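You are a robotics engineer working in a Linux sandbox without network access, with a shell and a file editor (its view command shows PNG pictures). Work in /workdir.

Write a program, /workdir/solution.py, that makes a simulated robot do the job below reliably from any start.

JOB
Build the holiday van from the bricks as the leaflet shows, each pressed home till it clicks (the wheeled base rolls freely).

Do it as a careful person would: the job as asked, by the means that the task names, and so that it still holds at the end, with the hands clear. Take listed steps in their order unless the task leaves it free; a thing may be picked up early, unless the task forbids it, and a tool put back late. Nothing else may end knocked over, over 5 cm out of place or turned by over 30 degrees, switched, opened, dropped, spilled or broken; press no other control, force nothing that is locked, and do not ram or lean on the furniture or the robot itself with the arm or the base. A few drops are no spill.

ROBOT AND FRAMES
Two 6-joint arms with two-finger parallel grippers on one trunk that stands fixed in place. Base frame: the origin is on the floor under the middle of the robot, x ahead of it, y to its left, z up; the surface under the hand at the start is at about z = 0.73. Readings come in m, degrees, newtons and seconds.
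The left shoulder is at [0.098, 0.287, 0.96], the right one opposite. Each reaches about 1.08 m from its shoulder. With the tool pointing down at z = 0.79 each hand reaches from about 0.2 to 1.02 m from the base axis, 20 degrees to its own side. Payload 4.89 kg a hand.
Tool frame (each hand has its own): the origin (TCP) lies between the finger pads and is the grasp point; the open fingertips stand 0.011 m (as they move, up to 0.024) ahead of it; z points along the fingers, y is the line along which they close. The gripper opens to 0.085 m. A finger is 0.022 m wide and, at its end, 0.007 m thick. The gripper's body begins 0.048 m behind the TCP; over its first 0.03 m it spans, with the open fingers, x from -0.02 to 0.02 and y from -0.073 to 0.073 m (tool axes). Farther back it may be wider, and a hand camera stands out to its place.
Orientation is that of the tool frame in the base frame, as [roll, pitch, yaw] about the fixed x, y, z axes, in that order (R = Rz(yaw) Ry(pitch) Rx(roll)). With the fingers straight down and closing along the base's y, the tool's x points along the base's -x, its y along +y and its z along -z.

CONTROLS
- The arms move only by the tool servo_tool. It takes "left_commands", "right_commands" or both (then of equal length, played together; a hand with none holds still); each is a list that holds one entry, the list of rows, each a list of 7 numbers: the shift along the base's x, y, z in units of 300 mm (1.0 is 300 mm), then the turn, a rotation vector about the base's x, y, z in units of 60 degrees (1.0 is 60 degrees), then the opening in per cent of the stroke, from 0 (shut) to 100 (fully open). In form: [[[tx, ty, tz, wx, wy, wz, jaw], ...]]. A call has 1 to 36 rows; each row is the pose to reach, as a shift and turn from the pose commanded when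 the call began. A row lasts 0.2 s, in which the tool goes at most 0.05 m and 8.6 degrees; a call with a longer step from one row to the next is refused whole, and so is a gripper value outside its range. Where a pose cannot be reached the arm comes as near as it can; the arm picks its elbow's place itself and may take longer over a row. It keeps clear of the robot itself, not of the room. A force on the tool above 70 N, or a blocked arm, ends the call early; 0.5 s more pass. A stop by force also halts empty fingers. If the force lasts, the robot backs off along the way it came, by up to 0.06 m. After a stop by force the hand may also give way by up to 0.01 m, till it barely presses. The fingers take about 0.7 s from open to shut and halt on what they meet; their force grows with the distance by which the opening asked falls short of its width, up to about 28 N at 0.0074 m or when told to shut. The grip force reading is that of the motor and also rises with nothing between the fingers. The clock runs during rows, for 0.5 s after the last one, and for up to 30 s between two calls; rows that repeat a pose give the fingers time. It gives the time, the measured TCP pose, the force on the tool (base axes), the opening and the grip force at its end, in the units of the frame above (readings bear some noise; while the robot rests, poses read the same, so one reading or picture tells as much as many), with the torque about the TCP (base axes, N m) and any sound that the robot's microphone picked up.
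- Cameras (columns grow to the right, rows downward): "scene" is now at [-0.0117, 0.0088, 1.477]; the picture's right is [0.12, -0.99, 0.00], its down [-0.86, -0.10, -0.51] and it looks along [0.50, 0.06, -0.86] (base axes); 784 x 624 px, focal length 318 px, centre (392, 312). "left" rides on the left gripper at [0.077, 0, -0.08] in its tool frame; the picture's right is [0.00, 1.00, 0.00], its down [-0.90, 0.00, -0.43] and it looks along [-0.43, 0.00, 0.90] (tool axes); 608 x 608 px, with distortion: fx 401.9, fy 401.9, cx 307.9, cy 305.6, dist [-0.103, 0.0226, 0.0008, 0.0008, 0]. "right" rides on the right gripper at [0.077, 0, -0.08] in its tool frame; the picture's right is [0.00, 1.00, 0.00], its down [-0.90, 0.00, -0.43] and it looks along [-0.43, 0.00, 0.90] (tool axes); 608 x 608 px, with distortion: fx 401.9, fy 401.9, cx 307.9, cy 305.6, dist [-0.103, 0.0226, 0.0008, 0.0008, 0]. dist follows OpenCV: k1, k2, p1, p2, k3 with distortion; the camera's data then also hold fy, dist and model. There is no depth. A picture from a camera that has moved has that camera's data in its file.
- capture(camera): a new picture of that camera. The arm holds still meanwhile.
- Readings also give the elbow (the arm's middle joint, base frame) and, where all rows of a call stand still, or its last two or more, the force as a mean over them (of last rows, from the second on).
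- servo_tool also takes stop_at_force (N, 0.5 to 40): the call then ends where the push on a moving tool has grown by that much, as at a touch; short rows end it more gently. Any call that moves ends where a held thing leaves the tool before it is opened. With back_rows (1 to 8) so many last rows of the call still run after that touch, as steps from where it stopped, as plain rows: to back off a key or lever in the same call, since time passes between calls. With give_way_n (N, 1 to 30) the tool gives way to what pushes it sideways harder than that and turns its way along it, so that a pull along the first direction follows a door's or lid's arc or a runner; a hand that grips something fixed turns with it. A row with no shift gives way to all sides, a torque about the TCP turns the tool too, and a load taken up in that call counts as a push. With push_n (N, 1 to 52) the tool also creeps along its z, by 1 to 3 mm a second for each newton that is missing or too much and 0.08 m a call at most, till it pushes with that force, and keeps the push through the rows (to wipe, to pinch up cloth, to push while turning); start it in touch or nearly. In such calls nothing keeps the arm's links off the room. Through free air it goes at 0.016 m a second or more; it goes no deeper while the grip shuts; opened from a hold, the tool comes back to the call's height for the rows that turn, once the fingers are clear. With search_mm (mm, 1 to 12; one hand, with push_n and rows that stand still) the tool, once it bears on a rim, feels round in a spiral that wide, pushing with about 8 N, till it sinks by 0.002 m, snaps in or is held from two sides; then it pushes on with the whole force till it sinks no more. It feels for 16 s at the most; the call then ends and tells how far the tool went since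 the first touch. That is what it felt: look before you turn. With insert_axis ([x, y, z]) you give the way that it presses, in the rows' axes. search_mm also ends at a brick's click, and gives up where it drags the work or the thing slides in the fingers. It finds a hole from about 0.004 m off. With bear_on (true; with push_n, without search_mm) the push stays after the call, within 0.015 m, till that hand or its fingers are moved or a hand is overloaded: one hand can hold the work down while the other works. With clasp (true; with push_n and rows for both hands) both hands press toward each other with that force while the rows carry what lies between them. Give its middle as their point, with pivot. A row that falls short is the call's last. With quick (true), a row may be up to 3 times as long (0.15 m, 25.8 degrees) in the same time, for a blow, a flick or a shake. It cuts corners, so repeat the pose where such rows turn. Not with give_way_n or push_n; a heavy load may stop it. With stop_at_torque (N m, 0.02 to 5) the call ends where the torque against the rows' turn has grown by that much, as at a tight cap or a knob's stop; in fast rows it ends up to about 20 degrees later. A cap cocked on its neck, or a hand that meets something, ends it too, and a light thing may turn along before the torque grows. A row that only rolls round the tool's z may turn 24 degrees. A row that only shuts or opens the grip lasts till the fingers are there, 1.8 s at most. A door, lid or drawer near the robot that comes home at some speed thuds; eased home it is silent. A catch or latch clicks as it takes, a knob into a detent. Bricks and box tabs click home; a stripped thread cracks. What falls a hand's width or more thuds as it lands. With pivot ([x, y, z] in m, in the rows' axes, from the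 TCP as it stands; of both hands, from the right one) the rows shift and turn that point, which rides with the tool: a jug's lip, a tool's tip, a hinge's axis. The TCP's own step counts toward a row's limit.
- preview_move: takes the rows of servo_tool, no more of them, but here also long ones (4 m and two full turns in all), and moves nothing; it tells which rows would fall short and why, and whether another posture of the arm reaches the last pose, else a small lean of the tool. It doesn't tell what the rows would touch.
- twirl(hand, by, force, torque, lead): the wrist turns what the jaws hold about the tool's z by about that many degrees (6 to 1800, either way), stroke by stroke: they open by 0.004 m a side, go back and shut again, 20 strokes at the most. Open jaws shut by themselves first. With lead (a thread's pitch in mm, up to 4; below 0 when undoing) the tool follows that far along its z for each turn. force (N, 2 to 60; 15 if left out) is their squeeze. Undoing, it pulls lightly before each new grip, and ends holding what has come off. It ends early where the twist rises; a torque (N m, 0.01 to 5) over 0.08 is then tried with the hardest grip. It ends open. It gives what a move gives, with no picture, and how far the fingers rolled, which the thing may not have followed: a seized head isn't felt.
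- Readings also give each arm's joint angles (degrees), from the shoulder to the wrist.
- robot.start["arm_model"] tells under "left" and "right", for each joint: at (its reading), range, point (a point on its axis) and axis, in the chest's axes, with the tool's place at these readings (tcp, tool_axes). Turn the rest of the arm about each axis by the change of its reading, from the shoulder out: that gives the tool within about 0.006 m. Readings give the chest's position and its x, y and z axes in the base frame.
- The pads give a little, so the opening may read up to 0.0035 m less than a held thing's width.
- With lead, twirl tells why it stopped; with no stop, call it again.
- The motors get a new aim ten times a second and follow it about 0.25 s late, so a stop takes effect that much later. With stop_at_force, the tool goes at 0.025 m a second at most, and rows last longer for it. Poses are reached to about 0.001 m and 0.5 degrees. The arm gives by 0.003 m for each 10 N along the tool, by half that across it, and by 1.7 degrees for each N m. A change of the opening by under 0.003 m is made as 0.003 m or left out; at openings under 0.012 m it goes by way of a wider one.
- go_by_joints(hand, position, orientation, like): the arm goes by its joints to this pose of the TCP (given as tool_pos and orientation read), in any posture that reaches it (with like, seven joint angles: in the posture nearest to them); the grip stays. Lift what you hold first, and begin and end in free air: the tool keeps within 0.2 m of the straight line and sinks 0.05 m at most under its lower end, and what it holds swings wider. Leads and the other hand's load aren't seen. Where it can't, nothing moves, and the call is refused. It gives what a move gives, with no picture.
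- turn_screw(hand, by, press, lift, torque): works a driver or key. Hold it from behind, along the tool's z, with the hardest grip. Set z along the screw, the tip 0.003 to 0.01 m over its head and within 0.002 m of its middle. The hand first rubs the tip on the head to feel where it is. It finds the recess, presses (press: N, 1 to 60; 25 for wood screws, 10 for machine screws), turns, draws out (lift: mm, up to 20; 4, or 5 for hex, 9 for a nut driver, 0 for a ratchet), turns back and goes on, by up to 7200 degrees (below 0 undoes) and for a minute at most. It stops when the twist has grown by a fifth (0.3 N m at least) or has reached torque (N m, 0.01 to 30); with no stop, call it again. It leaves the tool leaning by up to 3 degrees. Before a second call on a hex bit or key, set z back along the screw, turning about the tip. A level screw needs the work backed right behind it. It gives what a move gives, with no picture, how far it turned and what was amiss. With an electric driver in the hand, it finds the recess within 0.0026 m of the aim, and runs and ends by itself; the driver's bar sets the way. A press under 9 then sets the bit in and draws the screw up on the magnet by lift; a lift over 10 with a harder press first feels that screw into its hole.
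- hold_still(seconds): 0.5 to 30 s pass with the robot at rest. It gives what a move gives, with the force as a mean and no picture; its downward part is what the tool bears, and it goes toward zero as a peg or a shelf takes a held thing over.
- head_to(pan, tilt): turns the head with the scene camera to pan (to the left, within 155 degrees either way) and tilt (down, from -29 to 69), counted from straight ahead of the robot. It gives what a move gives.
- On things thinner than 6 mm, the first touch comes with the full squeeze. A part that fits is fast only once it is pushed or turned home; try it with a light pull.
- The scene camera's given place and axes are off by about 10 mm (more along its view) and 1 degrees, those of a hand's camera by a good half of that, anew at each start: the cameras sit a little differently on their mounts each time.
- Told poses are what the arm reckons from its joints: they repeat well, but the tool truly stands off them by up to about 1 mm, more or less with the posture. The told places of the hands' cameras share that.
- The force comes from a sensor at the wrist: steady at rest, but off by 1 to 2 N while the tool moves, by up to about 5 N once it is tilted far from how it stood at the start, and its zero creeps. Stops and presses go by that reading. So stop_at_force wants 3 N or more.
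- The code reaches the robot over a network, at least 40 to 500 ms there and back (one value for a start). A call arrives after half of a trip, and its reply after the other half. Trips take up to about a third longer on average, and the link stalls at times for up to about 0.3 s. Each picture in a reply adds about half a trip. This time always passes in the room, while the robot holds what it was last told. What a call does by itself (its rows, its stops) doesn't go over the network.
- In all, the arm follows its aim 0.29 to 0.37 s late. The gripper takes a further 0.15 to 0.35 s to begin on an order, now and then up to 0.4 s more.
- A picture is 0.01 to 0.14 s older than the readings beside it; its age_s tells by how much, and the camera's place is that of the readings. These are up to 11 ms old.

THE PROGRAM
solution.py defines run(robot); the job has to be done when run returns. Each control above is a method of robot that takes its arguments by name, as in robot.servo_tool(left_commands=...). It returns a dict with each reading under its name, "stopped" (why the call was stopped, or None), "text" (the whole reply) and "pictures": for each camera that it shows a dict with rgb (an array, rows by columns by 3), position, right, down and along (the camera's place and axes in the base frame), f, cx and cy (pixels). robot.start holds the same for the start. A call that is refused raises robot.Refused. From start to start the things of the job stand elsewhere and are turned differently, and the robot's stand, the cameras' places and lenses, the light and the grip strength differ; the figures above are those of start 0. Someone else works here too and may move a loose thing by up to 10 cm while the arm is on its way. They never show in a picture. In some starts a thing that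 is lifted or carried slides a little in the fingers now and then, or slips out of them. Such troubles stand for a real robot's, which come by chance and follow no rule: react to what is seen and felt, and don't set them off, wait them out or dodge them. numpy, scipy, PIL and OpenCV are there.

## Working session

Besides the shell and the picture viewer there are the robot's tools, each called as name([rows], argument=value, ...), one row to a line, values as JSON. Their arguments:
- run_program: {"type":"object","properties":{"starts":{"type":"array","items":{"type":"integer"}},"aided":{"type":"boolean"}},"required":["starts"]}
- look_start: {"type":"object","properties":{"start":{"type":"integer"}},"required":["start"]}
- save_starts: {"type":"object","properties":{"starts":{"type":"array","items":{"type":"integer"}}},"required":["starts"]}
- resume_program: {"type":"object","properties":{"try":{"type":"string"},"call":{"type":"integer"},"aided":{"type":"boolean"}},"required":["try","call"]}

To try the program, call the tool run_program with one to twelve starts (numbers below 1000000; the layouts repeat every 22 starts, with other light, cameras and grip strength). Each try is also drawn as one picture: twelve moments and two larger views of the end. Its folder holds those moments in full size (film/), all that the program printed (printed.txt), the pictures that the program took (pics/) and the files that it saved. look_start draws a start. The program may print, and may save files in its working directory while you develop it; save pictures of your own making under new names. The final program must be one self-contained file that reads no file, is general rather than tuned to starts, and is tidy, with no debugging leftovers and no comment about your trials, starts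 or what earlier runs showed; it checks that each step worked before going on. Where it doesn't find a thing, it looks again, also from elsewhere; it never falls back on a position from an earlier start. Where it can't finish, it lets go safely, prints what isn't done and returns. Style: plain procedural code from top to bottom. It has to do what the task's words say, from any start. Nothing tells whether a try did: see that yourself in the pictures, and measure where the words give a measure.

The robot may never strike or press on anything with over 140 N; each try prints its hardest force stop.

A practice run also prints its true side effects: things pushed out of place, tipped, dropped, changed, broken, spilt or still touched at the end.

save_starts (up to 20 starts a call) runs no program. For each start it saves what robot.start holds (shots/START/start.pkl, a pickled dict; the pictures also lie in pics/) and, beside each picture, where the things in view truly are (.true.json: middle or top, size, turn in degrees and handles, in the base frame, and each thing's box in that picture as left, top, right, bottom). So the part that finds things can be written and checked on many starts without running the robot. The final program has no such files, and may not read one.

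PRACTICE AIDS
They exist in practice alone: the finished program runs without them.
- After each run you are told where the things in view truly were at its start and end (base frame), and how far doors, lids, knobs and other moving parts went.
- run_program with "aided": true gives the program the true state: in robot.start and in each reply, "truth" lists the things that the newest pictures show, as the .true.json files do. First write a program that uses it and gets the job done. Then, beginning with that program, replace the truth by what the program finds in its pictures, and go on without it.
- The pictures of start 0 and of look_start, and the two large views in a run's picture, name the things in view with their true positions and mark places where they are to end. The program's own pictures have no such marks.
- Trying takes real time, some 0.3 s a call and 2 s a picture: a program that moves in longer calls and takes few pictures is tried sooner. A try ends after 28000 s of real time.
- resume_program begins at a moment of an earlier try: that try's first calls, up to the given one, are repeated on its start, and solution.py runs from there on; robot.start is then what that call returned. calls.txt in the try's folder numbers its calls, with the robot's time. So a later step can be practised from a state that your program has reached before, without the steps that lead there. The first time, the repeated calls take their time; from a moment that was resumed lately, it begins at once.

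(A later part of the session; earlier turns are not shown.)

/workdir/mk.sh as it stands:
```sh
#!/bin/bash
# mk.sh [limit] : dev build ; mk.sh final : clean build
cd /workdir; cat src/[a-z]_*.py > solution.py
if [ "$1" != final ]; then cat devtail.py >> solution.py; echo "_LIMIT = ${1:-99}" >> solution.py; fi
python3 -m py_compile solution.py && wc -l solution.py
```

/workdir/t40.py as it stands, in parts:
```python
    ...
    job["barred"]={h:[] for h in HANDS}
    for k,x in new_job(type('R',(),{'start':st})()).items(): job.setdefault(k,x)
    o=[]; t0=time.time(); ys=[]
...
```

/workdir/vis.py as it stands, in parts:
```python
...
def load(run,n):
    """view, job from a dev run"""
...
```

```bash
cd /workdir && sed -i 's/    for k,x in new_job(type/    job["barred"]={h:[] for h in HANDS}\n    for k,x in new_job(type/' t40.py && nproc && (time (ls -d runs/02* | sed 's/runs.//' | xargs -P2 -n8 python3 t40.py)) 2>&1 | sort -k2,2n | cut -c1-170
```

```text
2

020_start66 0 l tl l r l r l tl tl r r l r tr 2s
022_start110 0 l l l r l r l tl tl r r l r tr 2s
real	0m28.746s
sys	0m0.530s
user	0m56.388s
020_start67 1 l r l r r r l l tr l r l r tr 2s
022_start111 1 l r l r r r l l tr l r l r r 2s
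020_start68 2 tr l l tr l r l l r r r l tr tr 2s
021_start90 2 r l l tr l r l l r r r l tr r 2s
022_start112 2 r l l tr l r l l r r r l tr r 1s
020_start69 3 l tl r r l r l l tl r r l tr tr 2s
022_start113 3 l tl tr r l r l l tl r r l tr tr 2s
020_start70 4 l l l r l r r tl tl l r l r tr 2s
021_start93 5 l tr l r l l r l r l r l r r 0s
021_start94 6 tr l l r l r r l tr l r l r r 0s
022_start116 6 l l l r l r r l tr l r l r r 0s
020_start73 7 l l r r l l l l r l r r tr r 2s
022_start117 7 l l r r l l l l r l r r tr r 1s
021_start96 8 l r l r tl r l r tl l r l r r 1s
021_start97 9 l r l r l r l l tr l r l r r 0s
021_start98 10 l l l r l r l l r l r l r r 0s
020_start77 11 l r l r l l l tl r l r l r r 1s
022_start121 11 l r l r l l l tl r l r l r r 1s
021_start100 12 l l l r l r l l r l r tl r r 1s
020_start79 13 l r l r l r l tl tr l r tl r r 2s
022_start123 13 l r l r l r l tl tr l r tl tr r 2s
021_start102 14 l l r tr l l r l tr r r l r r 1s
021_start103 15 l l r r r r l l tl l r r r r 0s
021_start104 16 l r l r l tl r l r l r l r r 0s
020_start83 17 l l l l l tl l l tl l l l tl tl 3s
022_start127 17 l l l l l tl l l tl l l l tl tl 3s
021_start106 18 r tl tr r r tr r r l l r l r tr 2s
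022_start128 18 r tl tr r r tr r r l l r l r tr 2s
020_start85 19 l l l tl l r l l r r tl l r tr 2s
022_start129 19 l l l ? l r l l r r tl l r tr 3s
021_start108 20 l r l r l tl l tl r l r l tr r 2s
022_start130 20 l r l r l tl l tl r l r l tr r 2s
020_start87 21 l r l r l r l l tl r r l r tr 2s
```

```bash
cd /workdir; grep -rl -i "preview" runs/*/calls.txt runs/*/printed.txt 2>/dev/null | head; grep -rh -i "fall short\|reach" runs/00*/printed.txt | cut -c1-400 | head -12
```

```text
runs/019_start0/calls.txt
runs/019_start1/calls.txt
runs/019_start3/calls.txt
```

```bash
cd /workdir && ls runs/019_start0; python3 - <<'EOF'
import pickle,collections,re
d=pickle.load(open('runs/019_start0/prev.pkl','rb'))
print(type(d),len(d))
x=d[0]; print(type(x), [type(i) for i in x] if not isinstance(x,dict) else x.keys())
c=collections.Counter()
for r in d:
    t=[i for i in (r.values() if isinstance(r,dict) else r) if isinstance(i,str) and len(i)>8]
    for s in t: c[re.sub(r'[-\d.]+','#',s)[:330]]+=1
for k,v in c.most_common(12): print(v,repr(k))
EOF
```

```text
calls.txt
film.png
prev.pkl
printed.txt
solution.py
<class 'tuple'> 3
<class 'list'> [<class 'tuple'>, <class 'tuple'>, <class 'tuple'>, <class 'tuple'>, <class 'tuple'>, <class 'tuple'>, <class 'tuple'>, <class 'tuple'>, <class 'tuple'>, <class 'tuple'>, <class 'tuple'>, <class 'tuple'>, <class 'tuple'>, <class 'tuple'>, <class 'tuple'>, <class 'tuple'>, <class 'tuple'>, <class 'tuple'>, <class 'tuple'>, <class 'tuple'>, <class 'tuple'>, <class 'tuple'>, <class 'tuple'>, <class 'tuple'>, <class 'tuple'>, <class 'tuple'>, <class 'tuple'>, <class 'tuple'>, <class 'tuple'>, <class 'tuple'>, <class 'tuple'>, <class 'tuple'>, <class 'tuple'>, <class 'tuple'>, <class 'tuple'>, <class 'tuple'>, <class 'tuple'>, <class 'tuple'>,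 <class 'tuple'>, <class 'tuple'>, <class 'tuple'>, <class 'tuple'>, <class 'tuple'>, <class 'tuple'>, <class 'tuple'>, <class 'tuple'>, <class 'tuple'>, <class 'tuple'>, <class 'tuple'>, <class 'tuple'>, <class 'tuple'>, <class 'tuple'>, <class 'tuple'>, <class 'tuple'>, <class 'tuple'>, <class 'tuple'>, <class 'tuple'>, <class 'tuple'>, <class 'tuple'>, <class 'tuple'>, <class 'tuple'>, <class 'tuple'>, <class 'tuple'>, <class 'tuple'>, <class 'tuple'>, <class 'tuple'>, <class 'tuple'>, <class 'tuple'>, <class 'tuple'>, <class 'tuple'>, <class 'tuple'>, <class 'tuple'>, <class 'tuple'>, <class 'tuple'>, <class 'tuple'>, <class 'tuple'>, <class 'tuple'>, <class 'tuple'>, <class 'tuple'>, <class 'tuple'>, <class 'tuple'>, <class 'tuple'>, <class 'tuple'>, <class 'tuple'>, <class 'tuple'>, <class 'tuple'>, <class 'tuple'>, <class 'tuple'>, <class 'tuple'>, <class 'tuple'>, <class 'tuple'>, <class 'tuple'>, <class 'tuple'>, <class 'tuple'>, <class 'tuple'>, <class 'tuple'>, <class 'tuple'>, <class 'tuple'>, <class 'tuple'>, <class 'tuple'>, <class 'tuple'>, <class 'tuple'>, <class 'tuple'>, <class 'tuple'>, <class 'tuple'>, <class 'tuple'>, <class 'tuple'>, <class 'tuple'>, <class 'tuple'>, <class 'tuple'>, <class 'tuple'>, <class 'tuple'>, <class 'tuple'>, <class 'tuple'>, <class 'tuple'>, <class 'tuple'>, <class 'tuple'>, <class 'tuple'>, <class 'tuple'>, <class 'tuple'>, <class 'tuple'>, <class 'tuple'>, <class 'tuple'>, <class 'tuple'>, <class 'tuple'>, <class 'tuple'>, <class 'tuple'>, <class 'tuple'>, <class 'tuple'>, <class 'tuple'>, <class 'tuple'>, <class 'tuple'>, <class 'tuple'>, <class 'tuple'>, <class 'tuple'>, <class 'tuple'>, <class 'tuple'>, <class 'tuple'>, <class 'tuple'>, <class 'tuple'>, <class 'tuple'>, <class 'tuple'>, <class 'tuple'>, <class 'tuple'>,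 <class 'tuple'>, <class 'tuple'>, <class 'tuple'>, <class 'tuple'>, <class 'tuple'>, <class 'tuple'>, <class 'tuple'>, <class 'tuple'>, <class 'tuple'>, <class 'tuple'>, <class 'tuple'>, <class 'tuple'>, <class 'tuple'>, <class 'tuple'>, <class 'tuple'>, <class 'tuple'>, <class 'tuple'>, <class 'tuple'>, <class 'tuple'>, <class 'tuple'>, <class 'tuple'>, <class 'tuple'>, <class 'tuple'>, <class 'tuple'>, <class 'tuple'>, <class 'tuple'>, <class 'tuple'>, <class 'tuple'>, <class 'tuple'>, <class 'tuple'>, <class 'tuple'>, <class 'tuple'>, <class 'tuple'>, <class 'tuple'>, <class 'tuple'>, <class 'tuple'>, <class 'tuple'>, <class 'tuple'>, <class 'tuple'>, <class 'tuple'>, <class 'tuple'>, <class 'tuple'>, <class 'tuple'>, <class 'tuple'>, <class 'tuple'>, <class 'tuple'>, <class 'tuple'>, <class 'tuple'>, <class 'tuple'>, <class 'tuple'>, <class 'tuple'>, <class 'tuple'>, <class 'tuple'>, <class 'tuple'>, <class 'tuple'>, <class 'tuple'>, <class 'tuple'>, <class 'tuple'>, <class 'tuple'>, <class 'tuple'>, <class 'tuple'>, <class 'tuple'>, <class 'tuple'>, <class 'tuple'>, <class 'tuple'>, <class 'tuple'>, <class 'tuple'>, <class 'tuple'>, <class 'tuple'>, <class 'tuple'>, <class 'tuple'>, <class 'tuple'>, <class 'tuple'>, <class 'tuple'>, <class 'tuple'>, <class 'tuple'>, <class 'tuple'>, <class 'tuple'>, <class 'tuple'>, <class 'tuple'>, <class 'tuple'>, <class 'tuple'>, <class 'tuple'>, <class 'tuple'>, <class 'tuple'>, <class 'tuple'>, <class 'tuple'>, <class 'tuple'>, <class 'tuple'>, <class 'tuple'>, <class 'tuple'>, <class 'tuple'>, <class 'tuple'>, <class 'tuple'>, <class 'tuple'>, <class 'tuple'>, <class 'tuple'>, <class 'tuple'>, <class 'tuple'>, <class 'tuple'>, <class 'tuple'>, <class 'tuple'>, <class 'tuple'>, <class 'tuple'>, <class 'tuple'>, <class 'tuple'>,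 <class 'tuple'>, <class 'tuple'>, <class 'tuple'>, <class 'tuple'>, <class 'tuple'>, <class 'tuple'>, <class 'tuple'>, <class 'tuple'>, <class 'tuple'>, <class 'tuple'>, <class 'tuple'>, <class 'tuple'>, <class 'tuple'>, <class 'tuple'>, <class 'tuple'>, <class 'tuple'>, <class 'tuple'>, <class 'tuple'>, <class 'tuple'>, <class 'tuple'>, <class 'tuple'>, <class 'tuple'>, <class 'tuple'>, <class 'tuple'>, <class 'tuple'>, <class 'tuple'>, <class 'tuple'>, <class 'tuple'>, <class 'tuple'>, <class 'tuple'>, <class 'tuple'>, <class 'tuple'>, <class 'tuple'>, <class 'tuple'>, <class 'tuple'>, <class 'tuple'>, <class 'tuple'>, <class 'tuple'>, <class 'tuple'>, <class 'tuple'>, <class 'tuple'>, <class 'tuple'>, <class 'tuple'>, <class 'tuple'>, <class 'tuple'>, <class 'tuple'>, <class 'tuple'>, <class 'tuple'>, <class 'tuple'>, <class 'tuple'>, <class 'tuple'>, <class 'tuple'>, <class 'tuple'>, <class 'tuple'>, <class 'tuple'>, <class 'tuple'>, <class 'tuple'>, <class 'tuple'>, <class 'tuple'>, <class 'tuple'>, <class 'tuple'>, <class 'tuple'>, <class 'tuple'>, <class 'tuple'>, <class 'tuple'>, <class 'tuple'>, <class 'tuple'>, <class 'tuple'>, <class 'tuple'>, <class 'tuple'>, <class 'tuple'>, <class 'tuple'>, <class 'tuple'>, <class 'tuple'>, <class 'tuple'>, <class 'tuple'>, <class 'tuple'>, <class 'tuple'>, <class 'tuple'>, <class 'tuple'>, <class 'tuple'>, <class 'tuple'>, <class 'tuple'>, <class 'tuple'>, <class 'tuple'>, <class 'tuple'>, <class 'tuple'>, <class 'tuple'>, <class 'tuple'>, <class 'tuple'>, <class 'tuple'>, <class 'tuple'>, <class 'tuple'>, <class 'tuple'>, <class 'tuple'>, <class 'tuple'>, <class 'tuple'>, <class 'tuple'>, <class 'tuple'>, <class 'tuple'>, <class 'tuple'>, <class 'tuple'>, <class 'tuple'>, <class 'tuple'>, <class 'tuple'>, <class 'tuple'>,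 <class 'tuple'>, <class 'tuple'>, <class 'tuple'>, <class 'tuple'>, <class 'tuple'>, <class 'tuple'>, <class 'tuple'>, <class 'tuple'>, <class 'tuple'>, <class 'tuple'>, <class 'tuple'>, <class 'tuple'>, <class 'tuple'>, <class 'tuple'>, <class 'tuple'>, <class 'tuple'>, <class 'tuple'>, <class 'tuple'>, <class 'tuple'>, <class 'tuple'>, <class 'tuple'>, <class 'tuple'>, <class 'tuple'>, <class 'tuple'>, <class 'tuple'>, <class 'tuple'>, <class 'tuple'>, <class 'tuple'>, <class 'tuple'>, <class 'tuple'>, <class 'tuple'>, <class 'tuple'>, <class 'tuple'>, <class 'tuple'>, <class 'tuple'>, <class 'tuple'>, <class 'tuple'>, <class 'tuple'>, <class 'tuple'>, <class 'tuple'>, <class 'tuple'>, <class 'tuple'>, <class 'tuple'>, <class 'tuple'>, <class 'tuple'>, <class 'tuple'>, <class 'tuple'>, <class 'tuple'>, <class 'tuple'>, <class 'tuple'>, <class 'tuple'>, <class 'tuple'>, <class 'tuple'>, <class 'tuple'>, <class 'tuple'>, <class 'tuple'>, <class 'tuple'>, <class 'tuple'>, <class 'tuple'>, <class 'tuple'>, <class 'tuple'>, <class 'tuple'>, <class 'tuple'>, <class 'tuple'>, <class 'tuple'>, <class 'tuple'>, <class 'tuple'>, <class 'tuple'>, <class 'tuple'>, <class 'tuple'>, <class 'tuple'>, <class 'tuple'>, <class 'tuple'>, <class 'tuple'>, <class 'tuple'>, <class 'tuple'>, <class 'tuple'>, <class 'tuple'>, <class 'tuple'>, <class 'tuple'>, <class 'tuple'>, <class 'tuple'>, <class 'tuple'>, <class 'tuple'>, <class 'tuple'>, <class 'tuple'>, <class 'tuple'>, <class 'tuple'>, <class 'tuple'>, <class 'tuple'>, <class 'tuple'>, <class 'tuple'>, <class 'tuple'>, <class 'tuple'>, <class 'tuple'>, <class 'tuple'>, <class 'tuple'>, <class 'tuple'>, <class 'tuple'>, <class 'tuple'>, <class 'tuple'>, <class 'tuple'>, <class 'tuple'>, <class 'tuple'>, <class 'tuple'>, <class 'tuple'>,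 <class 'tuple'>, <class 'tuple'>, <class 'tuple'>, <class 'tuple'>, <class 'tuple'>, <class 'tuple'>, <class 'tuple'>, <class 'tuple'>, <class 'tuple'>, <class 'tuple'>, <class 'tuple'>, <class 'tuple'>, <class 'tuple'>, <class 'tuple'>, <class 'tuple'>, <class 'tuple'>, <class 'tuple'>, <class 'tuple'>, <class 'tuple'>, <class 'tuple'>, <class 'tuple'>, <class 'tuple'>, <class 'tuple'>, <class 'tuple'>, <class 'tuple'>, <class 'tuple'>, <class 'tuple'>, <class 'tuple'>, <class 'tuple'>, <class 'tuple'>, <class 'tuple'>, <class 'tuple'>, <class 'tuple'>, <class 'tuple'>, <class 'tuple'>, <class 'tuple'>, <class 'tuple'>, <class 'tuple'>]
1 'time_s: #\nleft_tool_pos: [#, #, #]\nleft_orientation: [#, #, #]\nleft_wrist_force: [#, #, #]\nleft_torque: [#, #, #]\nleft_opening: #\nleft_grasp_force: #\nleft_joint angles: [#, #, #, #, #, #, #]\nleft_elbow: [#, #, #]\nright_tool_pos: [#, #, #]\nright_orientation: [#, #, #]\nright_wrist_force: [#, #, #]\nright_torque: [#, #, #]\nright_ope'
```

```bash
cd /workdir && python3 - <<'EOF'
import pickle,collections,re
d=pickle.load(open('runs/019_start0/prev.pkl','rb'))[0]
c=collections.Counter()
for r in d:
    t=[i for i in r if isinstance(i,str) and len(i)>8]
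    for s in t: c[re.sub(r'[-\d.]+','#',s)[:420]]+=1
for k,v in c.most_common(6): print(v,repr(k))
EOF
```

```text
418 'every row is in reach'
7 'right hand would fall short: row #, #, # (row #: joint # at its end (# is at the shoulder); short by # m and # degrees; another posture of the arm reaches the last pose)'
6 'right hand would fall short: row # (row #: joint # at its end (# is at the shoulder); short by # m and # degrees; another posture of the arm reaches the last pose)'
6 'left hand would fall short: row #, # (row #: the arm would meet the other arm; short by # m and # degrees; no clear posture reaches the last pose from here; it does with the tool turned by [#, #, #] degrees about the base axes)'
6 'right hand would fall short: row #, #, # (row #: the arm would meet the other arm; short by # m and # degrees; no clear posture reaches the last pose from here; it does with the tool turned by [#, #, #] degrees about the base axes)'
5 'left hand would fall short: row # (row #: the arm would meet the other arm; short by # m and # degrees; no clear posture reaches the last pose from here; it does with the tool turned by [#, #, #] degrees about the base axes)'
```

```bash
cd /workdir && ./mk.sh
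```

```text
1994 solution.py
```

run_program(starts=[132,133,134,135,136,143,145,149,150,151,152,153])

```text
start 132: the program ran to its end; ended at 1003 s after 498 calls; force stops 0; side effects: none; picture: runs/023_start132/film.png
truly, at the start (base frame, m): dark grey wheeled base middle [0.509, 0.111, 0.76], turned -92.0 degrees; blue two-by-four brick middle [0.324, 0.065, 0.754], turned -156.0 degrees; blue two-by-four brick middle [0.417, 0.311, 0.754], turned -177.0 degrees; blue two-by-four brick middle [0.371, 0.44, 0.746], turned 178.0 degrees; blue two-by-four sloped brick middle [0.462, -0.316, 0.754], turned -3.0 degrees; blue two-by-four brick middle [0.487, 0.397, 0.754], turned -71.0 degrees; white one-by-four window frame middle [0.327, 0.269, 0.763], turned 53.0 degrees; white one-by-three window frame middle [0.286, 0.364, 0.763], turned -167.0 degrees; white one-by-three window frame middle [0.314, 0.13, 0.763], turned -3.0 degrees; blue two-by-four brick middle [0.398, -0.172, 0.754], turned 44.0 degrees; white three-by-four building plate middle [0.286, -0.025, 0.747], turned -85.0 degrees; white three-by-four building plate middle [0.481, -0.239, 0.747], turned 159.0 degrees; red two-by-two brick middle [0.312, -0.227, 0.754], turned 103.0 degrees; yellow two-by-two brick middle [0.438, 0.218, 0.754], turned 42.0 degrees; green round brick middle [0.309, -0.361, 0.754], turned 147.0 degrees; toy wheel middle [0.548, 0.061, 0.756], turned to -0.0 degrees (shut 0.0, open 360.0)
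truly, at the end (base frame, m): dark grey wheeled base middle [0.505, 0.129, 0.76], turned -95.0 degrees; blue two-by-four brick middle [0.506, 0.145, 0.786], turned -5.0 degrees; blue two-by-four brick middle [0.509, 0.177, 0.786], turned 175.0 degrees; blue two-by-four brick middle [0.509, 0.177, 0.824], turned -5.0 degrees; blue two-by-four sloped brick middle [0.5, 0.081, 0.786], turned -95.0 degrees; blue two-by-four brick middle [0.503, 0.113, 0.786], turned 175.0 degrees; white one-by-four window frame middle [0.503, 0.105, 0.815], turned -5.0 degrees; white one-by-three window frame middle [0.481, 0.139, 0.815], turned -95.0 degrees; blue two-by-four brick middle [0.509, 0.177, 0.805], turned 175.0 degrees; white three-by-four building plate middle [0.508, 0.169, 0.837], turned -5.0 degrees; white three-by-four building plate middle [0.504, 0.121, 0.837], turned -5.0 degrees; red two-by-two brick middle [0.509, 0.177, 0.85], turned 175.0 degrees; yellow two-by-two brick middle [0.506, 0.145, 0.85], turned 175.0 degrees; green round brick middle [0.503, 0.113, 0.85], turned 85.0 degrees; toy wheel middle [0.469, 0.181, 0.756], turned to -45.7 degrees (shut 0.0, open 360.0)
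truly, parts that move: toy wheel turns from 0 (shut) to 360 (open) degrees: -0 at the start, -53.5 to 12.5 on the way, -45.7 at the end
The van is built.
built 14 real 1792 s, 473 calls, cpu 158 s, 339 MB

start 133: the program ran to its end; ended at 815 s after 454 calls; force stops 0; side effects: none; picture: runs/023_start133/film.png
truly, at the start (base frame, m): dark grey wheeled base middle [0.668, 0.135, 0.76], turned 88.0 degrees; blue two-by-four brick middle [0.621, -0.304, 0.754], turned -133.0 degrees; blue two-by-four brick middle [0.599, 0.345, 0.746], turned -178.0 degrees; blue two-by-four brick middle [0.419, 0.165, 0.749], turned 109.0 degrees; blue two-by-four sloped brick middle [0.482, -0.311, 0.754], turned 135.0 degrees; blue two-by-four brick middle [0.582, 0.254, 0.754], turned -37.0 degrees; white one-by-four window frame middle [0.501, -0.089, 0.763], turned -81.0 degrees; white one-by-three window frame middle [0.45, 0.319, 0.763], turned -60.0 degrees; white one-by-three window frame middle [0.467, 0.255, 0.763], turned -151.0 degrees; blue two-by-four brick middle [0.441, 0.001, 0.754], turned -126.0 degrees; white three-by-four building plate middle [0.564, 0.086, 0.747], turned -88.0 degrees; white three-by-four building plate middle [0.638, -0.217, 0.747], turned 38.0 degrees; red two-by-two brick middle [0.476, -0.409, 0.754], turned 55.0 degrees; yellow two-by-two brick middle [0.569, 0.155, 0.754], turned -21.0 degrees; green round brick middle [0.608, -0.429, 0.754], turned -159.0 degrees; toy wheel middle [0.629, 0.185, 0.756], turned to -0.0 degrees (shut 0.0, open 360.0)
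truly, at the end (base frame, m): dark grey wheeled base middle [0.663, 0.143, 0.76], turned 88.0 degrees; blue two-by-four brick middle [0.664, 0.191, 0.805], turned -2.0 degrees; blue two-by-four brick middle [0.664, 0.191, 0.824], turned -2.0 degrees; blue two-by-four brick middle [0.662, 0.127, 0.786], turned -2.0 degrees; blue two-by-four sloped brick middle [0.661, 0.095, 0.786], turned -92.0 degrees; blue two-by-four brick middle [0.663, 0.159, 0.786], turned -2.0 degrees; white one-by-four window frame middle [0.662, 0.119, 0.814], turned -2.0 degrees; white one-by-three window frame middle [0.639, 0.152, 0.814], turned -92.0 degrees; white one-by-three window frame middle [0.687, 0.15, 0.814], turned -92.0 degrees; blue two-by-four brick middle [0.664, 0.191, 0.786], turned -2.0 degrees; white three-by-four building plate middle [0.664, 0.183, 0.837], turned -2.0 degrees; white three-by-four building plate middle [0.662, 0.135, 0.837], turned -2.0 degrees; red two-by-two brick middle [0.664, 0.191, 0.85], turned 178.0 degrees; yellow two-by-two brick middle [0.663, 0.159, 0.85], turned 88.0 degrees; green round brick middle [0.662, 0.127, 0.85], turned -2.0 degrees
truly, parts that move: toy wheel turns from 0 (shut) to 360 (open) degrees: -0 at the start, -53.1 to 65.8 on the way, -7.8 at the end
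The van is built.
built 14 real 1354 s, 438 calls, cpu 101 s, 345 MB

start 134: the program ran to its end; ended at 968 s after 481 calls; force stops 0; side effects: none; picture: runs/023_start134/film.png
truly, at the start (base frame, m): dark grey wheeled base middle [0.653, 0.21, 0.76], turned -46.0 degrees; blue two-by-four brick middle [0.58, -0.076, 0.742], turned -45.0 degrees; blue two-by-four brick middle [0.418, 0.291, 0.754], turned 135.0 degrees; blue two-by-four brick middle [0.521, 0.256, 0.754], turned -95.0 degrees; blue two-by-four sloped brick middle [0.965, -0.2, 0.752], turned 24.0 degrees; blue two-by-four brick middle [0.478, 0.328, 0.754], turned -155.0 degrees; white one-by-four window frame middle [0.383, 0.201, 0.763], turned -117.0 degrees; white one-by-three window frame middle [0.497, 0.188, 0.763], turned -77.0 degrees; white one-by-three window frame middle [0.477, 0.072, 0.763], turned 30.0 degrees; blue two-by-four brick middle [0.857, -0.084, 0.754], turned 87.0 degrees; white three-by-four building plate middle [0.555, 0.035, 0.747], turned 29.0 degrees; white three-by-four building plate middle [0.66, -0.114, 0.747], turned 94.0 degrees; red two-by-two brick middle [0.895, -0.271, 0.75], turned -91.0 degrees; yellow two-by-two brick middle [0.426, 0.389, 0.754], turned 168.0 degrees; green round brick middle [0.829, -0.19, 0.754], turned 17.0 degrees; toy wheel middle [0.647, 0.273, 0.756], turned to -0.0 degrees (shut 0.0, open 360.0)
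truly, at the end (base frame, m): dark grey wheeled base middle [0.657, 0.206, 0.76], turned -46.0 degrees; blue two-by-four brick middle [0.624, 0.24, 0.805], turned 44.0 degrees; blue two-by-four brick middle [0.624, 0.24, 0.786], turned -136.0 degrees; blue two-by-four brick middle [0.668, 0.194, 0.786], turned 44.0 degrees; blue two-by-four sloped brick middle [0.69, 0.171, 0.786], turned -46.0 degrees; blue two-by-four brick middle [0.646, 0.217, 0.786], turned 44.0 degrees; white one-by-four window frame middle [0.674, 0.189, 0.815], turned -136.0 degrees; white one-by-three window frame middle [0.634, 0.195, 0.814], turned -46.0 degrees; blue two-by-four brick middle [0.624, 0.24, 0.824], turned -136.0 degrees; white three-by-four building plate middle [0.629, 0.235, 0.837], turned 44.0 degrees; white three-by-four building plate middle [0.663, 0.2, 0.837], turned -136.0 degrees; red two-by-two brick middle [0.624, 0.241, 0.85], turned 44.0 degrees; yellow two-by-two brick middle [0.646, 0.218, 0.85], turned -46.0 degrees; green round brick middle [0.668, 0.194, 0.85], turned -136.0 degrees
truly, parts that move: toy wheel turns from 0 (shut) to 360 (open) degrees: -0 at the start, -0 to 48.6 on the way, 16.7 at the end
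The van is built.
built 14 real 1551 s, 461 calls, cpu 125 s, 343 MB

start 135: the program ran to its end; ended at 867 s after 441 calls; force stops 0; side effects: none; picture: runs/023_start135/film.png
truly, at the start (base frame, m): dark grey wheeled base middle [0.667, 0.204, 0.76], turned -45.0 degrees; blue two-by-four brick middle [0.821, 0.008, 0.754], turned -44.0 degrees; blue two-by-four brick middle [0.431, 0.283, 0.754], turned 136.0 degrees; blue two-by-four brick middle [0.511, 0.065, 0.754], turned -11.0 degrees; blue two-by-four sloped brick middle [0.759, -0.022, 0.754], turned 166.0 degrees; blue two-by-four brick middle [0.291, 0.264, 0.747], turned -126.0 degrees; white one-by-four window frame middle [0.382, 0.234, 0.763], turned 3.0 degrees; white one-by-three window frame middle [0.377, 0.32, 0.763], turned -112.0 degrees; white one-by-three window frame middle [0.541, 0.164, 0.763], turned 79.0 degrees; blue two-by-four brick middle [0.913, -0.119, 0.754], turned 144.0 degrees; white three-by-four building plate middle [0.576, -0.005, 0.747], turned 12.0 degrees; white three-by-four building plate middle [0.776, -0.225, 0.747], turned 96.0 degrees; red two-by-two brick middle [0.929, -0.263, 0.748], turned -134.0 degrees; yellow two-by-two brick middle [0.447, 0.34, 0.754], turned -4.0 degrees; green round brick middle [0.826, -0.294, 0.748], turned -21.0 degrees; toy wheel middle [0.604, 0.211, 0.756], turned to -0.0 degrees (shut 0.0, open 360.0)
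truly, at the end (base frame, m): dark grey wheeled base middle [0.681, 0.189, 0.76], turned -48.0 degrees; blue two-by-four brick middle [0.692, 0.177, 0.786], turned -138.0 degrees; blue two-by-four brick middle [0.649, 0.225, 0.786], turned 42.0 degrees; blue two-by-four brick middle [0.67, 0.201, 0.786], turned 42.0 degrees; blue two-by-four sloped brick middle [0.713, 0.153, 0.786], turned -48.0 degrees; blue two-by-four brick middle [0.649, 0.225, 0.824], turned -138.0 degrees; white one-by-four window frame middle [0.697, 0.171, 0.814], turned 42.0 degrees; white one-by-three window frame middle [0.658, 0.179, 0.814], turned -48.0 degrees; blue two-by-four brick middle [0.649, 0.225, 0.805], turned 42.0 degrees; white three-by-four building plate middle [0.654, 0.219, 0.837], turned 42.0 degrees; white three-by-four building plate middle [0.686, 0.183, 0.837], turned 42.0 degrees; red two-by-two brick middle [0.649, 0.225, 0.85], turned 42.0 degrees; yellow two-by-two brick middle [0.67, 0.201, 0.85], turned 132.0 degrees; green round brick middle [0.692, 0.177, 0.85], turned -138.0 degrees
truly, parts that move: toy wheel turns from 0 (shut) to 360 (open) degrees: -0 at the start, -0 to 119.4 on the way, 58.6 at the end
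The brick slipped out of the fingers.
The brick slipped out of the fingers.
The van is built.
built 14 real 1479 s, 420 calls, cpu 144 s, 348 MB

start 136: the program ran to its end; ended at 924 s after 455 calls; force stops 0; side effects: none; picture: runs/023_start136/film.png
truly, at the start (base frame, m): dark grey wheeled base middle [0.516, 0.122, 0.76], turned -90.0 degrees; blue two-by-four brick middle [0.339, 0.158, 0.754], turned 1.0 degrees; blue two-by-four brick middle [0.368, 0.426, 0.752], turned -64.0 degrees; blue two-by-four brick middle [0.491, 0.228, 0.754], turned 12.0 degrees; blue two-by-four sloped brick middle [0.446, -0.324, 0.754], turned -21.0 degrees; blue two-by-four brick middle [0.317, 0.253, 0.754], turned -8.0 degrees; white one-by-four window frame middle [0.321, 0.334, 0.763], turned 97.0 degrees; white one-by-three window frame middle [0.273, 0.392, 0.76], turned -178.0 degrees; white one-by-three window frame middle [0.269, -0.03, 0.759], turned 170.0 degrees; blue two-by-four brick middle [0.384, -0.239, 0.754], turned -113.0 degrees; white three-by-four building plate middle [0.404, 0.263, 0.747], turned 96.0 degrees; white three-by-four building plate middle [0.338, 0.041, 0.747], turned 62.0 degrees; red two-by-two brick middle [0.459, -0.13, 0.754], turned 11.0 degrees; yellow two-by-two brick middle [0.441, 0.415, 0.754], turned 74.0 degrees; green round brick middle [0.475, -0.247, 0.754], turned -6.0 degrees; toy wheel middle [0.476, 0.172, 0.756], turned to -0.0 degrees (shut 0.0, open 360.0)
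truly, at the end (base frame, m): dark grey wheeled base middle [0.499, 0.131, 0.76], turned -92.0 degrees; blue two-by-four brick middle [0.501, 0.179, 0.786], turned -2.0 degrees; blue two-by-four brick middle [0.501, 0.179, 0.824], turned -2.0 degrees; blue two-by-four brick middle [0.5, 0.147, 0.786], turned 178.0 degrees; blue two-by-four sloped brick middle [0.498, 0.083, 0.786], turned -92.0 degrees; blue two-by-four brick middle [0.499, 0.115, 0.786], turned 178.0 degrees; white one-by-four window frame middle [0.499, 0.107, 0.814], turned -2.0 degrees; white one-by-three window frame middle [0.476, 0.14, 0.815], turned -92.0 degrees; blue two-by-four brick middle [0.501, 0.179, 0.805], turned -2.0 degrees; white three-by-four building plate middle [0.501, 0.171, 0.837], turned 178.0 degrees; white three-by-four building plate middle [0.499, 0.123, 0.837], turned -2.0 degrees; red two-by-two brick middle [0.501, 0.179, 0.85], turned 88.0 degrees; yellow two-by-two brick middle [0.5, 0.147, 0.85], turned -92.0 degrees; green round brick middle [0.499, 0.115, 0.85], turned 178.0 degrees; toy wheel middle [0.461, 0.182, 0.756], turned to -43.0 degrees (shut 0.0, open 360.0)
truly, parts that move: toy wheel turns from 0 (shut) to 360 (open) degrees: -0 at the start, -55.5 to 24.1 on the way, -43 at the end
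The van is built.
built 14 real 1644 s, 436 calls, cpu 151 s, 329 MB

start 143: the program ran to its end; ended at 941 s after 495 calls; force stops 0; side effects: none; picture: runs/023_start143/film.png
truly, at the start (base frame, m): dark grey wheeled base middle [0.516, 0.022, 0.76], turned -90.0 degrees; blue two-by-four brick middle [0.314, -0.03, 0.754], turned 59.0 degrees; blue two-by-four brick middle [0.407, 0.318, 0.754], turned 140.0 degrees; blue two-by-four brick middle [0.483, 0.153, 0.754], turned 93.0 degrees; blue two-by-four sloped brick middle [0.443, -0.235, 0.754], turned -72.0 degrees; blue two-by-four brick middle [0.291, 0.083, 0.754], turned -167.0 degrees; white one-by-four window frame middle [0.322, 0.299, 0.763], turned -38.0 degrees; white one-by-three window frame middle [0.425, 0.209, 0.763], turned -169.0 degrees; white one-by-three window frame middle [0.268, 0.23, 0.758], turned 11.0 degrees; blue two-by-four brick middle [0.363, -0.416, 0.754], turned -60.0 degrees; white three-by-four building plate middle [0.414, 0.086, 0.747], turned -88.0 degrees; white three-by-four building plate middle [0.333, -0.146, 0.747], turned -106.0 degrees; red two-by-two brick middle [0.486, -0.435, 0.754], turned 25.0 degrees; yellow two-by-two brick middle [0.27, 0.17, 0.749], turned 64.0 degrees; green round brick middle [0.46, -0.36, 0.754], turned 129.0 degrees; toy wheel middle [0.556, 0.071, 0.756], turned to -0.0 degrees (shut 0.0, open 360.0)
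truly, at the end (base frame, m): dark grey wheeled base middle [0.516, 0.021, 0.76], turned -91.0 degrees; blue two-by-four brick middle [0.517, 0.069, 0.786], turned -1.0 degrees; blue two-by-four brick middle [0.518, 0.069, 0.805], turned -1.0 degrees; blue two-by-four brick middle [0.517, 0.037, 0.786], turned 179.0 degrees; blue two-by-four sloped brick middle [0.515, -0.027, 0.786], turned -91.0 degrees; blue two-by-four brick middle [0.516, 0.005, 0.786], turned -1.0 degrees; white one-by-four window frame middle [0.516, -0.003, 0.815], turned 179.0 degrees; white one-by-three window frame middle [0.541, 0.029, 0.815], turned -91.0 degrees; white one-by-three window frame middle [0.493, 0.03, 0.815], turned 89.0 degrees; blue two-by-four brick middle [0.518, 0.069, 0.824], turned -1.0 degrees; white three-by-four building plate middle [0.517, 0.061, 0.837], turned -1.0 degrees; white three-by-four building plate middle [0.516, 0.013, 0.837], turned 179.0 degrees; red two-by-two brick middle [0.518, 0.069, 0.85], turned 89.0 degrees; yellow two-by-two brick middle [0.517, 0.037, 0.85], turned 179.0 degrees; green round brick middle [0.516, 0.005, 0.85], turned -91.0 degrees
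truly, parts that move: toy wheel turns from 0 (shut) to 360 (open) degrees: -0 at the start, -11.6 to 35.7 on the way, 24 at the end
The van is built.
built 14 real 1613 s, 472 calls, cpu 156 s, 344 MB

start 145: the program ran to its end; ended at 930 s after 470 calls; force stops 0; side effects: none; picture: runs/023_start145/film.png
truly, at the start (base frame, m): dark grey wheeled base middle [0.454, 0.025, 0.76], turned -90.0 degrees; blue two-by-four brick middle [0.248, -0.49, 0.751], turned 140.0 degrees; blue two-by-four brick middle [0.236, -0.063, 0.754], turned 110.0 degrees; blue two-by-four brick middle [0.421, 0.155, 0.754], turned 93.0 degrees; blue two-by-four sloped brick middle [0.416, -0.312, 0.754], turned -60.0 degrees; blue two-by-four brick middle [0.411, 0.271, 0.754], turned -174.0 degrees; white one-by-four window frame middle [0.237, 0.176, 0.763], turned 21.0 degrees; white one-by-three window frame middle [0.381, 0.346, 0.738], turned 7.0 degrees; white one-by-three window frame middle [0.238, 0.063, 0.763], turned -47.0 degrees; blue two-by-four brick middle [0.325, -0.338, 0.754], turned -37.0 degrees; white three-by-four building plate middle [0.343, 0.117, 0.747], turned 109.0 degrees; white three-by-four building plate middle [0.238, -0.177, 0.747], turned 169.0 degrees; red two-by-two brick middle [0.382, -0.448, 0.754], turned 23.0 degrees; yellow two-by-two brick middle [0.306, 0.338, 0.747], turned 90.0 degrees; green round brick middle [0.427, -0.224, 0.754], turned 134.0 degrees; van leaflet middle [0.681, -0.156, 0.863], turned -91.0 degrees
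truly, at the end (base frame, m): dark grey wheeled base middle [0.448, 0.029, 0.76], turned -94.0 degrees; blue two-by-four brick middle [0.452, 0.077, 0.824], turned 176.0 degrees; blue two-by-four brick middle [0.452, 0.077, 0.786], turned 176.0 degrees; blue two-by-four brick middle [0.45, 0.045, 0.786], turned 176.0 degrees; blue two-by-four sloped brick middle [0.445, -0.019, 0.786], turned -94.0 degrees; blue two-by-four brick middle [0.447, 0.013, 0.786], turned 176.0 degrees; white one-by-four window frame middle [0.446, 0.005, 0.814], turned -5.0 degrees; white one-by-three window frame middle [0.425, 0.039, 0.815], turned -94.0 degrees; white one-by-three window frame middle [0.473, 0.035, 0.815], turned 86.0 degrees; blue two-by-four brick middle [0.452, 0.077, 0.805], turned -4.0 degrees; white three-by-four building plate middle [0.451, 0.069, 0.837], turned 176.0 degrees; white three-by-four building plate middle [0.448, 0.021, 0.837], turned -4.0 degrees; red two-by-two brick middle [0.452, 0.077, 0.85], turned 85.0 degrees; yellow two-by-two brick middle [0.45, 0.045, 0.85], turned 175.0 degrees; green round brick middle [0.447, 0.013, 0.85], turned 85.0 degrees; van leaflet middle [0.681, -0.156, 0.863], turned -91.0 degrees
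truly, parts that move: toy wheel turns from 0 (shut) to 360 (open) degrees: -0 at the start, -26.2 to 34.2 on the way, -10.3 at the end
The van is built.
built 14 real 1553 s, 436 calls, cpu 168 s, 344 MB

start 149: the program ran to its end; ended at 1066 s after 521 calls; force stops 0; side effects: none; picture: runs/023_start149/film.png
truly, at the start (base frame, m): dark grey wheeled base middle [0.722, 0.211, 0.76], turned -45.0 degrees; blue two-by-four brick middle [0.822, -0.209, 0.754], turned 11.0 degrees; blue two-by-four brick middle [0.428, 0.27, 0.754], turned -23.0 degrees; blue two-by-four brick middle [0.671, -0.004, 0.754], turned -149.0 degrees; blue two-by-four sloped brick middle [0.754, -0.096, 0.754], turned -41.0 degrees; blue two-by-four brick middle [0.566, 0.098, 0.754], turned -93.0 degrees; white one-by-four window frame middle [0.511, 0.193, 0.763], turned -70.0 degrees; white one-by-three window frame middle [0.432, 0.187, 0.763], turned 160.0 degrees; white one-by-three window frame middle [0.591, 0.176, 0.763], turned 168.0 degrees; blue two-by-four brick middle [0.942, -0.295, 0.751], turned 114.0 degrees; white three-by-four building plate middle [0.6, 0.274, 0.747], turned 125.0 degrees; white three-by-four building plate middle [0.805, -0.001, 0.747], turned -99.0 degrees; red two-by-two brick middle [0.907, -0.024, 0.754], turned 152.0 degrees; yellow two-by-two brick middle [0.585, 0.005, 0.749], turned 94.0 degrees; green round brick middle [0.824, -0.112, 0.754], turned -42.0 degrees; toy wheel middle [0.659, 0.217, 0.756], turned to -0.0 degrees (shut 0.0, open 360.0)
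truly, at the end (base frame, m): dark grey wheeled base middle [0.747, 0.187, 0.76], turned -45.0 degrees; blue two-by-four brick middle [0.713, 0.221, 0.805], turned -135.0 degrees; blue two-by-four brick middle [0.758, 0.176, 0.786], turned -135.0 degrees; blue two-by-four brick middle [0.713, 0.221, 0.786], turned -135.0 degrees; blue two-by-four sloped brick middle [0.781, 0.153, 0.786], turned -45.0 degrees; blue two-by-four brick middle [0.735, 0.198, 0.786], turned 45.0 degrees; white one-by-four window frame middle [0.764, 0.17, 0.814], turned -135.0 degrees; white one-by-three window frame middle [0.724, 0.176, 0.815], turned -45.0 degrees; blue two-by-four brick middle [0.713, 0.221, 0.824], turned -135.0 degrees; white three-by-four building plate middle [0.718, 0.215, 0.837], turned 45.0 degrees; white three-by-four building plate middle [0.752, 0.181, 0.837], turned 45.0 degrees; red two-by-two brick middle [0.713, 0.221, 0.85], turned -45.0 degrees; yellow two-by-two brick middle [0.735, 0.198, 0.85], turned -45.0 degrees; green round brick middle [0.758, 0.176, 0.85], turned -45.0 degrees
truly, parts that move: toy wheel turns from 0 (shut) to 360 (open) degrees: -0 at the start, -0 to 157.3 on the way, 156.7 at the end
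The van is built.
built 14 real 1725 s, 499 calls, cpu 139 s, 336 MB

start 150: the program ran to its end; ended at 877 s after 492 calls; force stops 0; side effects: none; picture: runs/023_start150/film.png
truly, at the start (base frame, m): dark grey wheeled base middle [0.566, 0.022, 0.76], turned -90.0 degrees; blue two-by-four brick middle [0.513, -0.192, 0.754], turned -69.0 degrees; blue two-by-four brick middle [0.313, 0.216, 0.747], turned 97.0 degrees; blue two-by-four brick middle [0.383, 0.338, 0.747], turned 180.0 degrees; blue two-by-four sloped brick middle [0.418, -0.476, 0.754], turned 171.0 degrees; blue two-by-four brick middle [0.535, 0.328, 0.751], turned 89.0 degrees; white one-by-four window frame middle [0.396, -0.169, 0.763], turned 41.0 degrees; white one-by-three window frame middle [0.358, 0.031, 0.763], turned 76.0 degrees; white one-by-three window frame middle [0.4, -0.04, 0.763], turned 27.0 degrees; blue two-by-four brick middle [0.325, -0.281, 0.751], turned -11.0 degrees; white three-by-four building plate middle [0.527, 0.152, 0.747], turned 32.0 degrees; white three-by-four building plate middle [0.541, -0.352, 0.747], turned 163.0 degrees; red two-by-two brick middle [0.5, -0.448, 0.754], turned 15.0 degrees; yellow two-by-two brick middle [0.423, 0.155, 0.754], turned -159.0 degrees; green round brick middle [0.325, -0.466, 0.748], turned 89.0 degrees; toy wheel middle [0.526, 0.072, 0.756], turned to -0.0 degrees (shut 0.0, open 360.0)
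truly, at the end (base frame, m): dark grey wheeled base middle [0.563, 0.029, 0.76], turned -91.0 degrees; blue two-by-four brick middle [0.563, 0.045, 0.786], turned -1.0 degrees; blue two-by-four brick middle [0.563, 0.013, 0.786], turned -1.0 degrees; blue two-by-four brick middle [0.564, 0.077, 0.805], turned 179.0 degrees; blue two-by-four sloped brick middle [0.562, -0.019, 0.786], turned -91.0 degrees; blue two-by-four brick middle [0.564, 0.077, 0.786], turned 179.0 degrees; white one-by-four window frame middle [0.562, 0.005, 0.815], turned -1.0 degrees; white one-by-three window frame middle [0.539, 0.037, 0.815], turned 89.0 degrees; white one-by-three window frame middle [0.587, 0.036, 0.815], turned 89.0 degrees; blue two-by-four brick middle [0.564, 0.077, 0.824], turned 179.0 degrees; white three-by-four building plate middle [0.564, 0.069, 0.837], turned 179.0 degrees; white three-by-four building plate middle [0.563, 0.021, 0.837], turned -1.0 degrees; red two-by-two brick middle [0.564, 0.077, 0.85], turned 89.0 degrees; yellow two-by-two brick middle [0.563, 0.045, 0.85], turned -91.0 degrees; green round brick middle [0.563, 0.013, 0.85], turned -1.0 degrees
truly, parts that move: toy wheel turns from 0 (shut) to 360 (open) degrees: -0 at the start, -44.8 to 38.7 on the way, 12.3 at the end
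The van is built.
built 14 real 1530 s, 465 calls, cpu 149 s, 334 MB

start 151: the program ran to its end; ended at 844 s after 451 calls; force stops 0; side effects: none; picture: runs/023_start151/film.png
truly, at the start (base frame, m): dark grey wheeled base middle [0.667, 0.204, 0.76], turned -45.0 degrees; blue two-by-four brick middle [0.84, -0.116, 0.754], turned -177.0 degrees; blue two-by-four brick middle [0.431, 0.283, 0.754], turned 136.0 degrees; blue two-by-four brick middle [0.535, 0.076, 0.754], turned -123.0 degrees; blue two-by-four sloped brick middle [0.563, -0.064, 0.746], turned -177.0 degrees; blue two-by-four brick middle [0.488, 0.344, 0.754], turned 132.0 degrees; white one-by-four window frame middle [0.397, 0.181, 0.763], turned 108.0 degrees; white one-by-three window frame middle [0.334, 0.27, 0.763], turned -21.0 degrees; white one-by-three window frame middle [0.628, -0.011, 0.763], turned -41.0 degrees; blue two-by-four brick middle [0.885, -0.201, 0.754], turned -35.0 degrees; white three-by-four building plate middle [0.435, 0.401, 0.745], turned -133.0 degrees; white three-by-four building plate middle [0.687, -0.128, 0.747], turned -151.0 degrees; red two-by-two brick middle [0.764, 0.017, 0.754], turned 123.0 degrees; yellow two-by-two brick middle [0.537, 0.287, 0.754], turned 1.0 degrees; green round brick middle [0.964, -0.148, 0.754], turned -92.0 degrees; toy wheel middle [0.661, 0.267, 0.756], turned to -0.0 degrees (shut 0.0, open 360.0)
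truly, at the end (base frame, m): dark grey wheeled base middle [0.678, 0.192, 0.76], turned -50.0 degrees; blue two-by-four brick middle [0.647, 0.228, 0.805], turned 41.0 degrees; blue two-by-four brick middle [0.688, 0.18, 0.786], turned 40.0 degrees; blue two-by-four brick middle [0.667, 0.204, 0.786], turned 40.0 degrees; blue two-by-four sloped brick middle [0.709, 0.155, 0.786], turned -50.0 degrees; blue two-by-four brick middle [0.647, 0.228, 0.786], turned 41.0 degrees; white one-by-four window frame middle [0.693, 0.173, 0.815], turned 40.0 degrees; white one-by-three window frame middle [0.654, 0.182, 0.815], turned -49.0 degrees; blue two-by-four brick middle [0.647, 0.228, 0.824], turned 41.0 degrees; white three-by-four building plate middle [0.683, 0.186, 0.837], turned 40.0 degrees; white three-by-four building plate middle [0.652, 0.222, 0.837], turned -139.0 degrees; red two-by-two brick middle [0.646, 0.228, 0.85], turned 130.0 degrees; yellow two-by-two brick middle [0.667, 0.204, 0.85], turned -140.0 degrees; green round brick middle [0.688, 0.18, 0.85], turned -140.0 degrees
truly, parts that move: toy wheel turns from 0 (shut) to 360 (open) degrees: -0 at the start, -0 to 93.8 on the way, 93.2 at the end
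The van is built.
built 14 real 1399 s, 431 calls, cpu 125 s, 341 MB

start 152: the program ran to its end; ended at 868 s after 460 calls; force stops 0; side effects: none; picture: runs/023_start152/film.png
truly, at the start (base frame, m): dark grey wheeled base middle [0.561, 0.118, 0.76], turned -91.0 degrees; blue two-by-four brick middle [0.482, -0.09, 0.754], turned -132.0 degrees; blue two-by-four brick middle [0.347, 0.344, 0.754], turned -156.0 degrees; blue two-by-four brick middle [0.529, 0.249, 0.754], turned 93.0 degrees; blue two-by-four sloped brick middle [0.328, -0.171, 0.754], turned 105.0 degrees; blue two-by-four brick middle [0.493, 0.431, 0.749], turned 18.0 degrees; white one-by-four window frame middle [0.508, 0.342, 0.763], turned 41.0 degrees; white one-by-three window frame middle [0.313, 0.406, 0.758], turned -173.0 degrees; white one-by-three window frame middle [0.34, 0.069, 0.763], turned 92.0 degrees; blue two-by-four brick middle [0.357, -0.37, 0.754], turned 95.0 degrees; white three-by-four building plate middle [0.438, 0.225, 0.747], turned 133.0 degrees; white three-by-four building plate middle [0.534, -0.283, 0.747], turned 67.0 degrees; red two-by-two brick middle [0.456, -0.394, 0.75], turned -136.0 degrees; yellow two-by-two brick middle [0.389, 0.123, 0.754], turned 74.0 degrees; green round brick middle [0.41, -0.139, 0.754], turned -149.0 degrees; toy wheel middle [0.521, 0.168, 0.756], turned to -0.0 degrees (shut 0.0, open 360.0)
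truly, at the end (base frame, m): dark grey wheeled base middle [0.562, 0.127, 0.76], turned -90.0 degrees; blue two-by-four brick middle [0.562, 0.175, 0.786], turned 0.0 degrees; blue two-by-four brick middle [0.561, 0.111, 0.786], turned 180.0 degrees; blue two-by-four brick middle [0.562, 0.143, 0.786], turned 180.0 degrees; blue two-by-four sloped brick middle [0.561, 0.079, 0.786], turned -90.0 degrees; blue two-by-four brick middle [0.562, 0.175, 0.805], turned 0.0 degrees; white one-by-four window frame middle [0.561, 0.103, 0.815], turned 0.0 degrees; white one-by-three window frame middle [0.538, 0.135, 0.815], turned -90.0 degrees; blue two-by-four brick middle [0.562, 0.175, 0.824], turned 180.0 degrees; white three-by-four building plate middle [0.562, 0.167, 0.837], turned 180.0 degrees; white three-by-four building plate middle [0.562, 0.119, 0.837], turned 0.0 degrees; red two-by-two brick middle [0.562, 0.175, 0.85], turned 0.0 degrees; yellow two-by-two brick middle [0.562, 0.143, 0.85], turned 180.0 degrees; green round brick middle [0.562, 0.111, 0.85], turned 0.0 degrees
truly, parts that move: toy wheel turns from 0 (shut) to 360 (open) degrees: -0 at the start, -35 to 12.7 on the way, -17.5 at the end
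The van is built.
built 14 real 1456 s, 440 calls, cpu 110 s, 342 MB

start 153: the program ran to its end; ended at 897 s after 483 calls; force stops 0; side effects: none; picture: runs/023_start153/film.png
truly, at the start (base frame, m): dark grey wheeled base middle [0.516, 0.072, 0.76], turned -90.0 degrees; blue two-by-four brick middle [0.483, -0.375, 0.754], turned 41.0 degrees; blue two-by-four brick middle [0.28, 0.249, 0.753], turned -154.0 degrees; blue two-by-four brick middle [0.483, 0.203, 0.754], turned 93.0 degrees; blue two-by-four sloped brick middle [0.394, -0.384, 0.754], turned 115.0 degrees; blue two-by-four brick middle [0.466, 0.332, 0.754], turned -68.0 degrees; white one-by-four window frame middle [0.366, 0.221, 0.763], turned -139.0 degrees; white one-by-three window frame middle [0.269, 0.181, 0.751], turned -90.0 degrees; white one-by-three window frame middle [0.432, 0.16, 0.763], turned 106.0 degrees; blue two-by-four brick middle [0.457, -0.152, 0.754], turned 102.0 degrees; white three-by-four building plate middle [0.304, 0.046, 0.747], turned -123.0 degrees; white three-by-four building plate middle [0.302, -0.231, 0.747], turned -105.0 degrees; red two-by-two brick middle [0.493, -0.257, 0.754], turned 19.0 degrees; yellow two-by-two brick middle [0.343, 0.382, 0.749], turned -32.0 degrees; green round brick middle [0.315, -0.391, 0.754], turned 57.0 degrees; toy wheel middle [0.555, 0.023, 0.756], turned to -0.0 degrees (shut 0.0, open 360.0)
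truly, at the end (base frame, m): dark grey wheeled base middle [0.517, 0.08, 0.76], turned -91.0 degrees; blue two-by-four brick middle [0.518, 0.128, 0.805], turned 179.0 degrees; blue two-by-four brick middle [0.518, 0.128, 0.824], turned 179.0 degrees; blue two-by-four brick middle [0.518, 0.096, 0.786], turned 179.0 degrees; blue two-by-four sloped brick middle [0.517, 0.032, 0.786], turned -91.0 degrees; blue two-by-four brick middle [0.517, 0.064, 0.786], turned 179.0 degrees; white one-by-four window frame middle [0.517, 0.056, 0.815], turned 179.0 degrees; white one-by-three window frame middle [0.494, 0.088, 0.815], turned -91.0 degrees; white one-by-three window frame middle [0.542, 0.087, 0.815], turned -91.0 degrees; blue two-by-four brick middle [0.518, 0.128, 0.786], turned 179.0 degrees; white three-by-four building plate middle [0.518, 0.12, 0.837], turned -1.0 degrees; white three-by-four building plate middle [0.517, 0.072, 0.837], turned 179.0 degrees; red two-by-two brick middle [0.519, 0.128, 0.85], turned 89.0 degrees; yellow two-by-two brick middle [0.518, 0.096, 0.85], turned 89.0 degrees; green round brick middle [0.517, 0.064, 0.85], turned -1.0 degrees
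truly, parts that move: toy wheel turns from 0 (shut) to 360 (open) degrees: -0 at the start, -42.4 to 13.1 on the way, -41.8 at the end
The van is built.
built 14 real 1530 s, 463 calls, cpu 113 s, 342 MB
```

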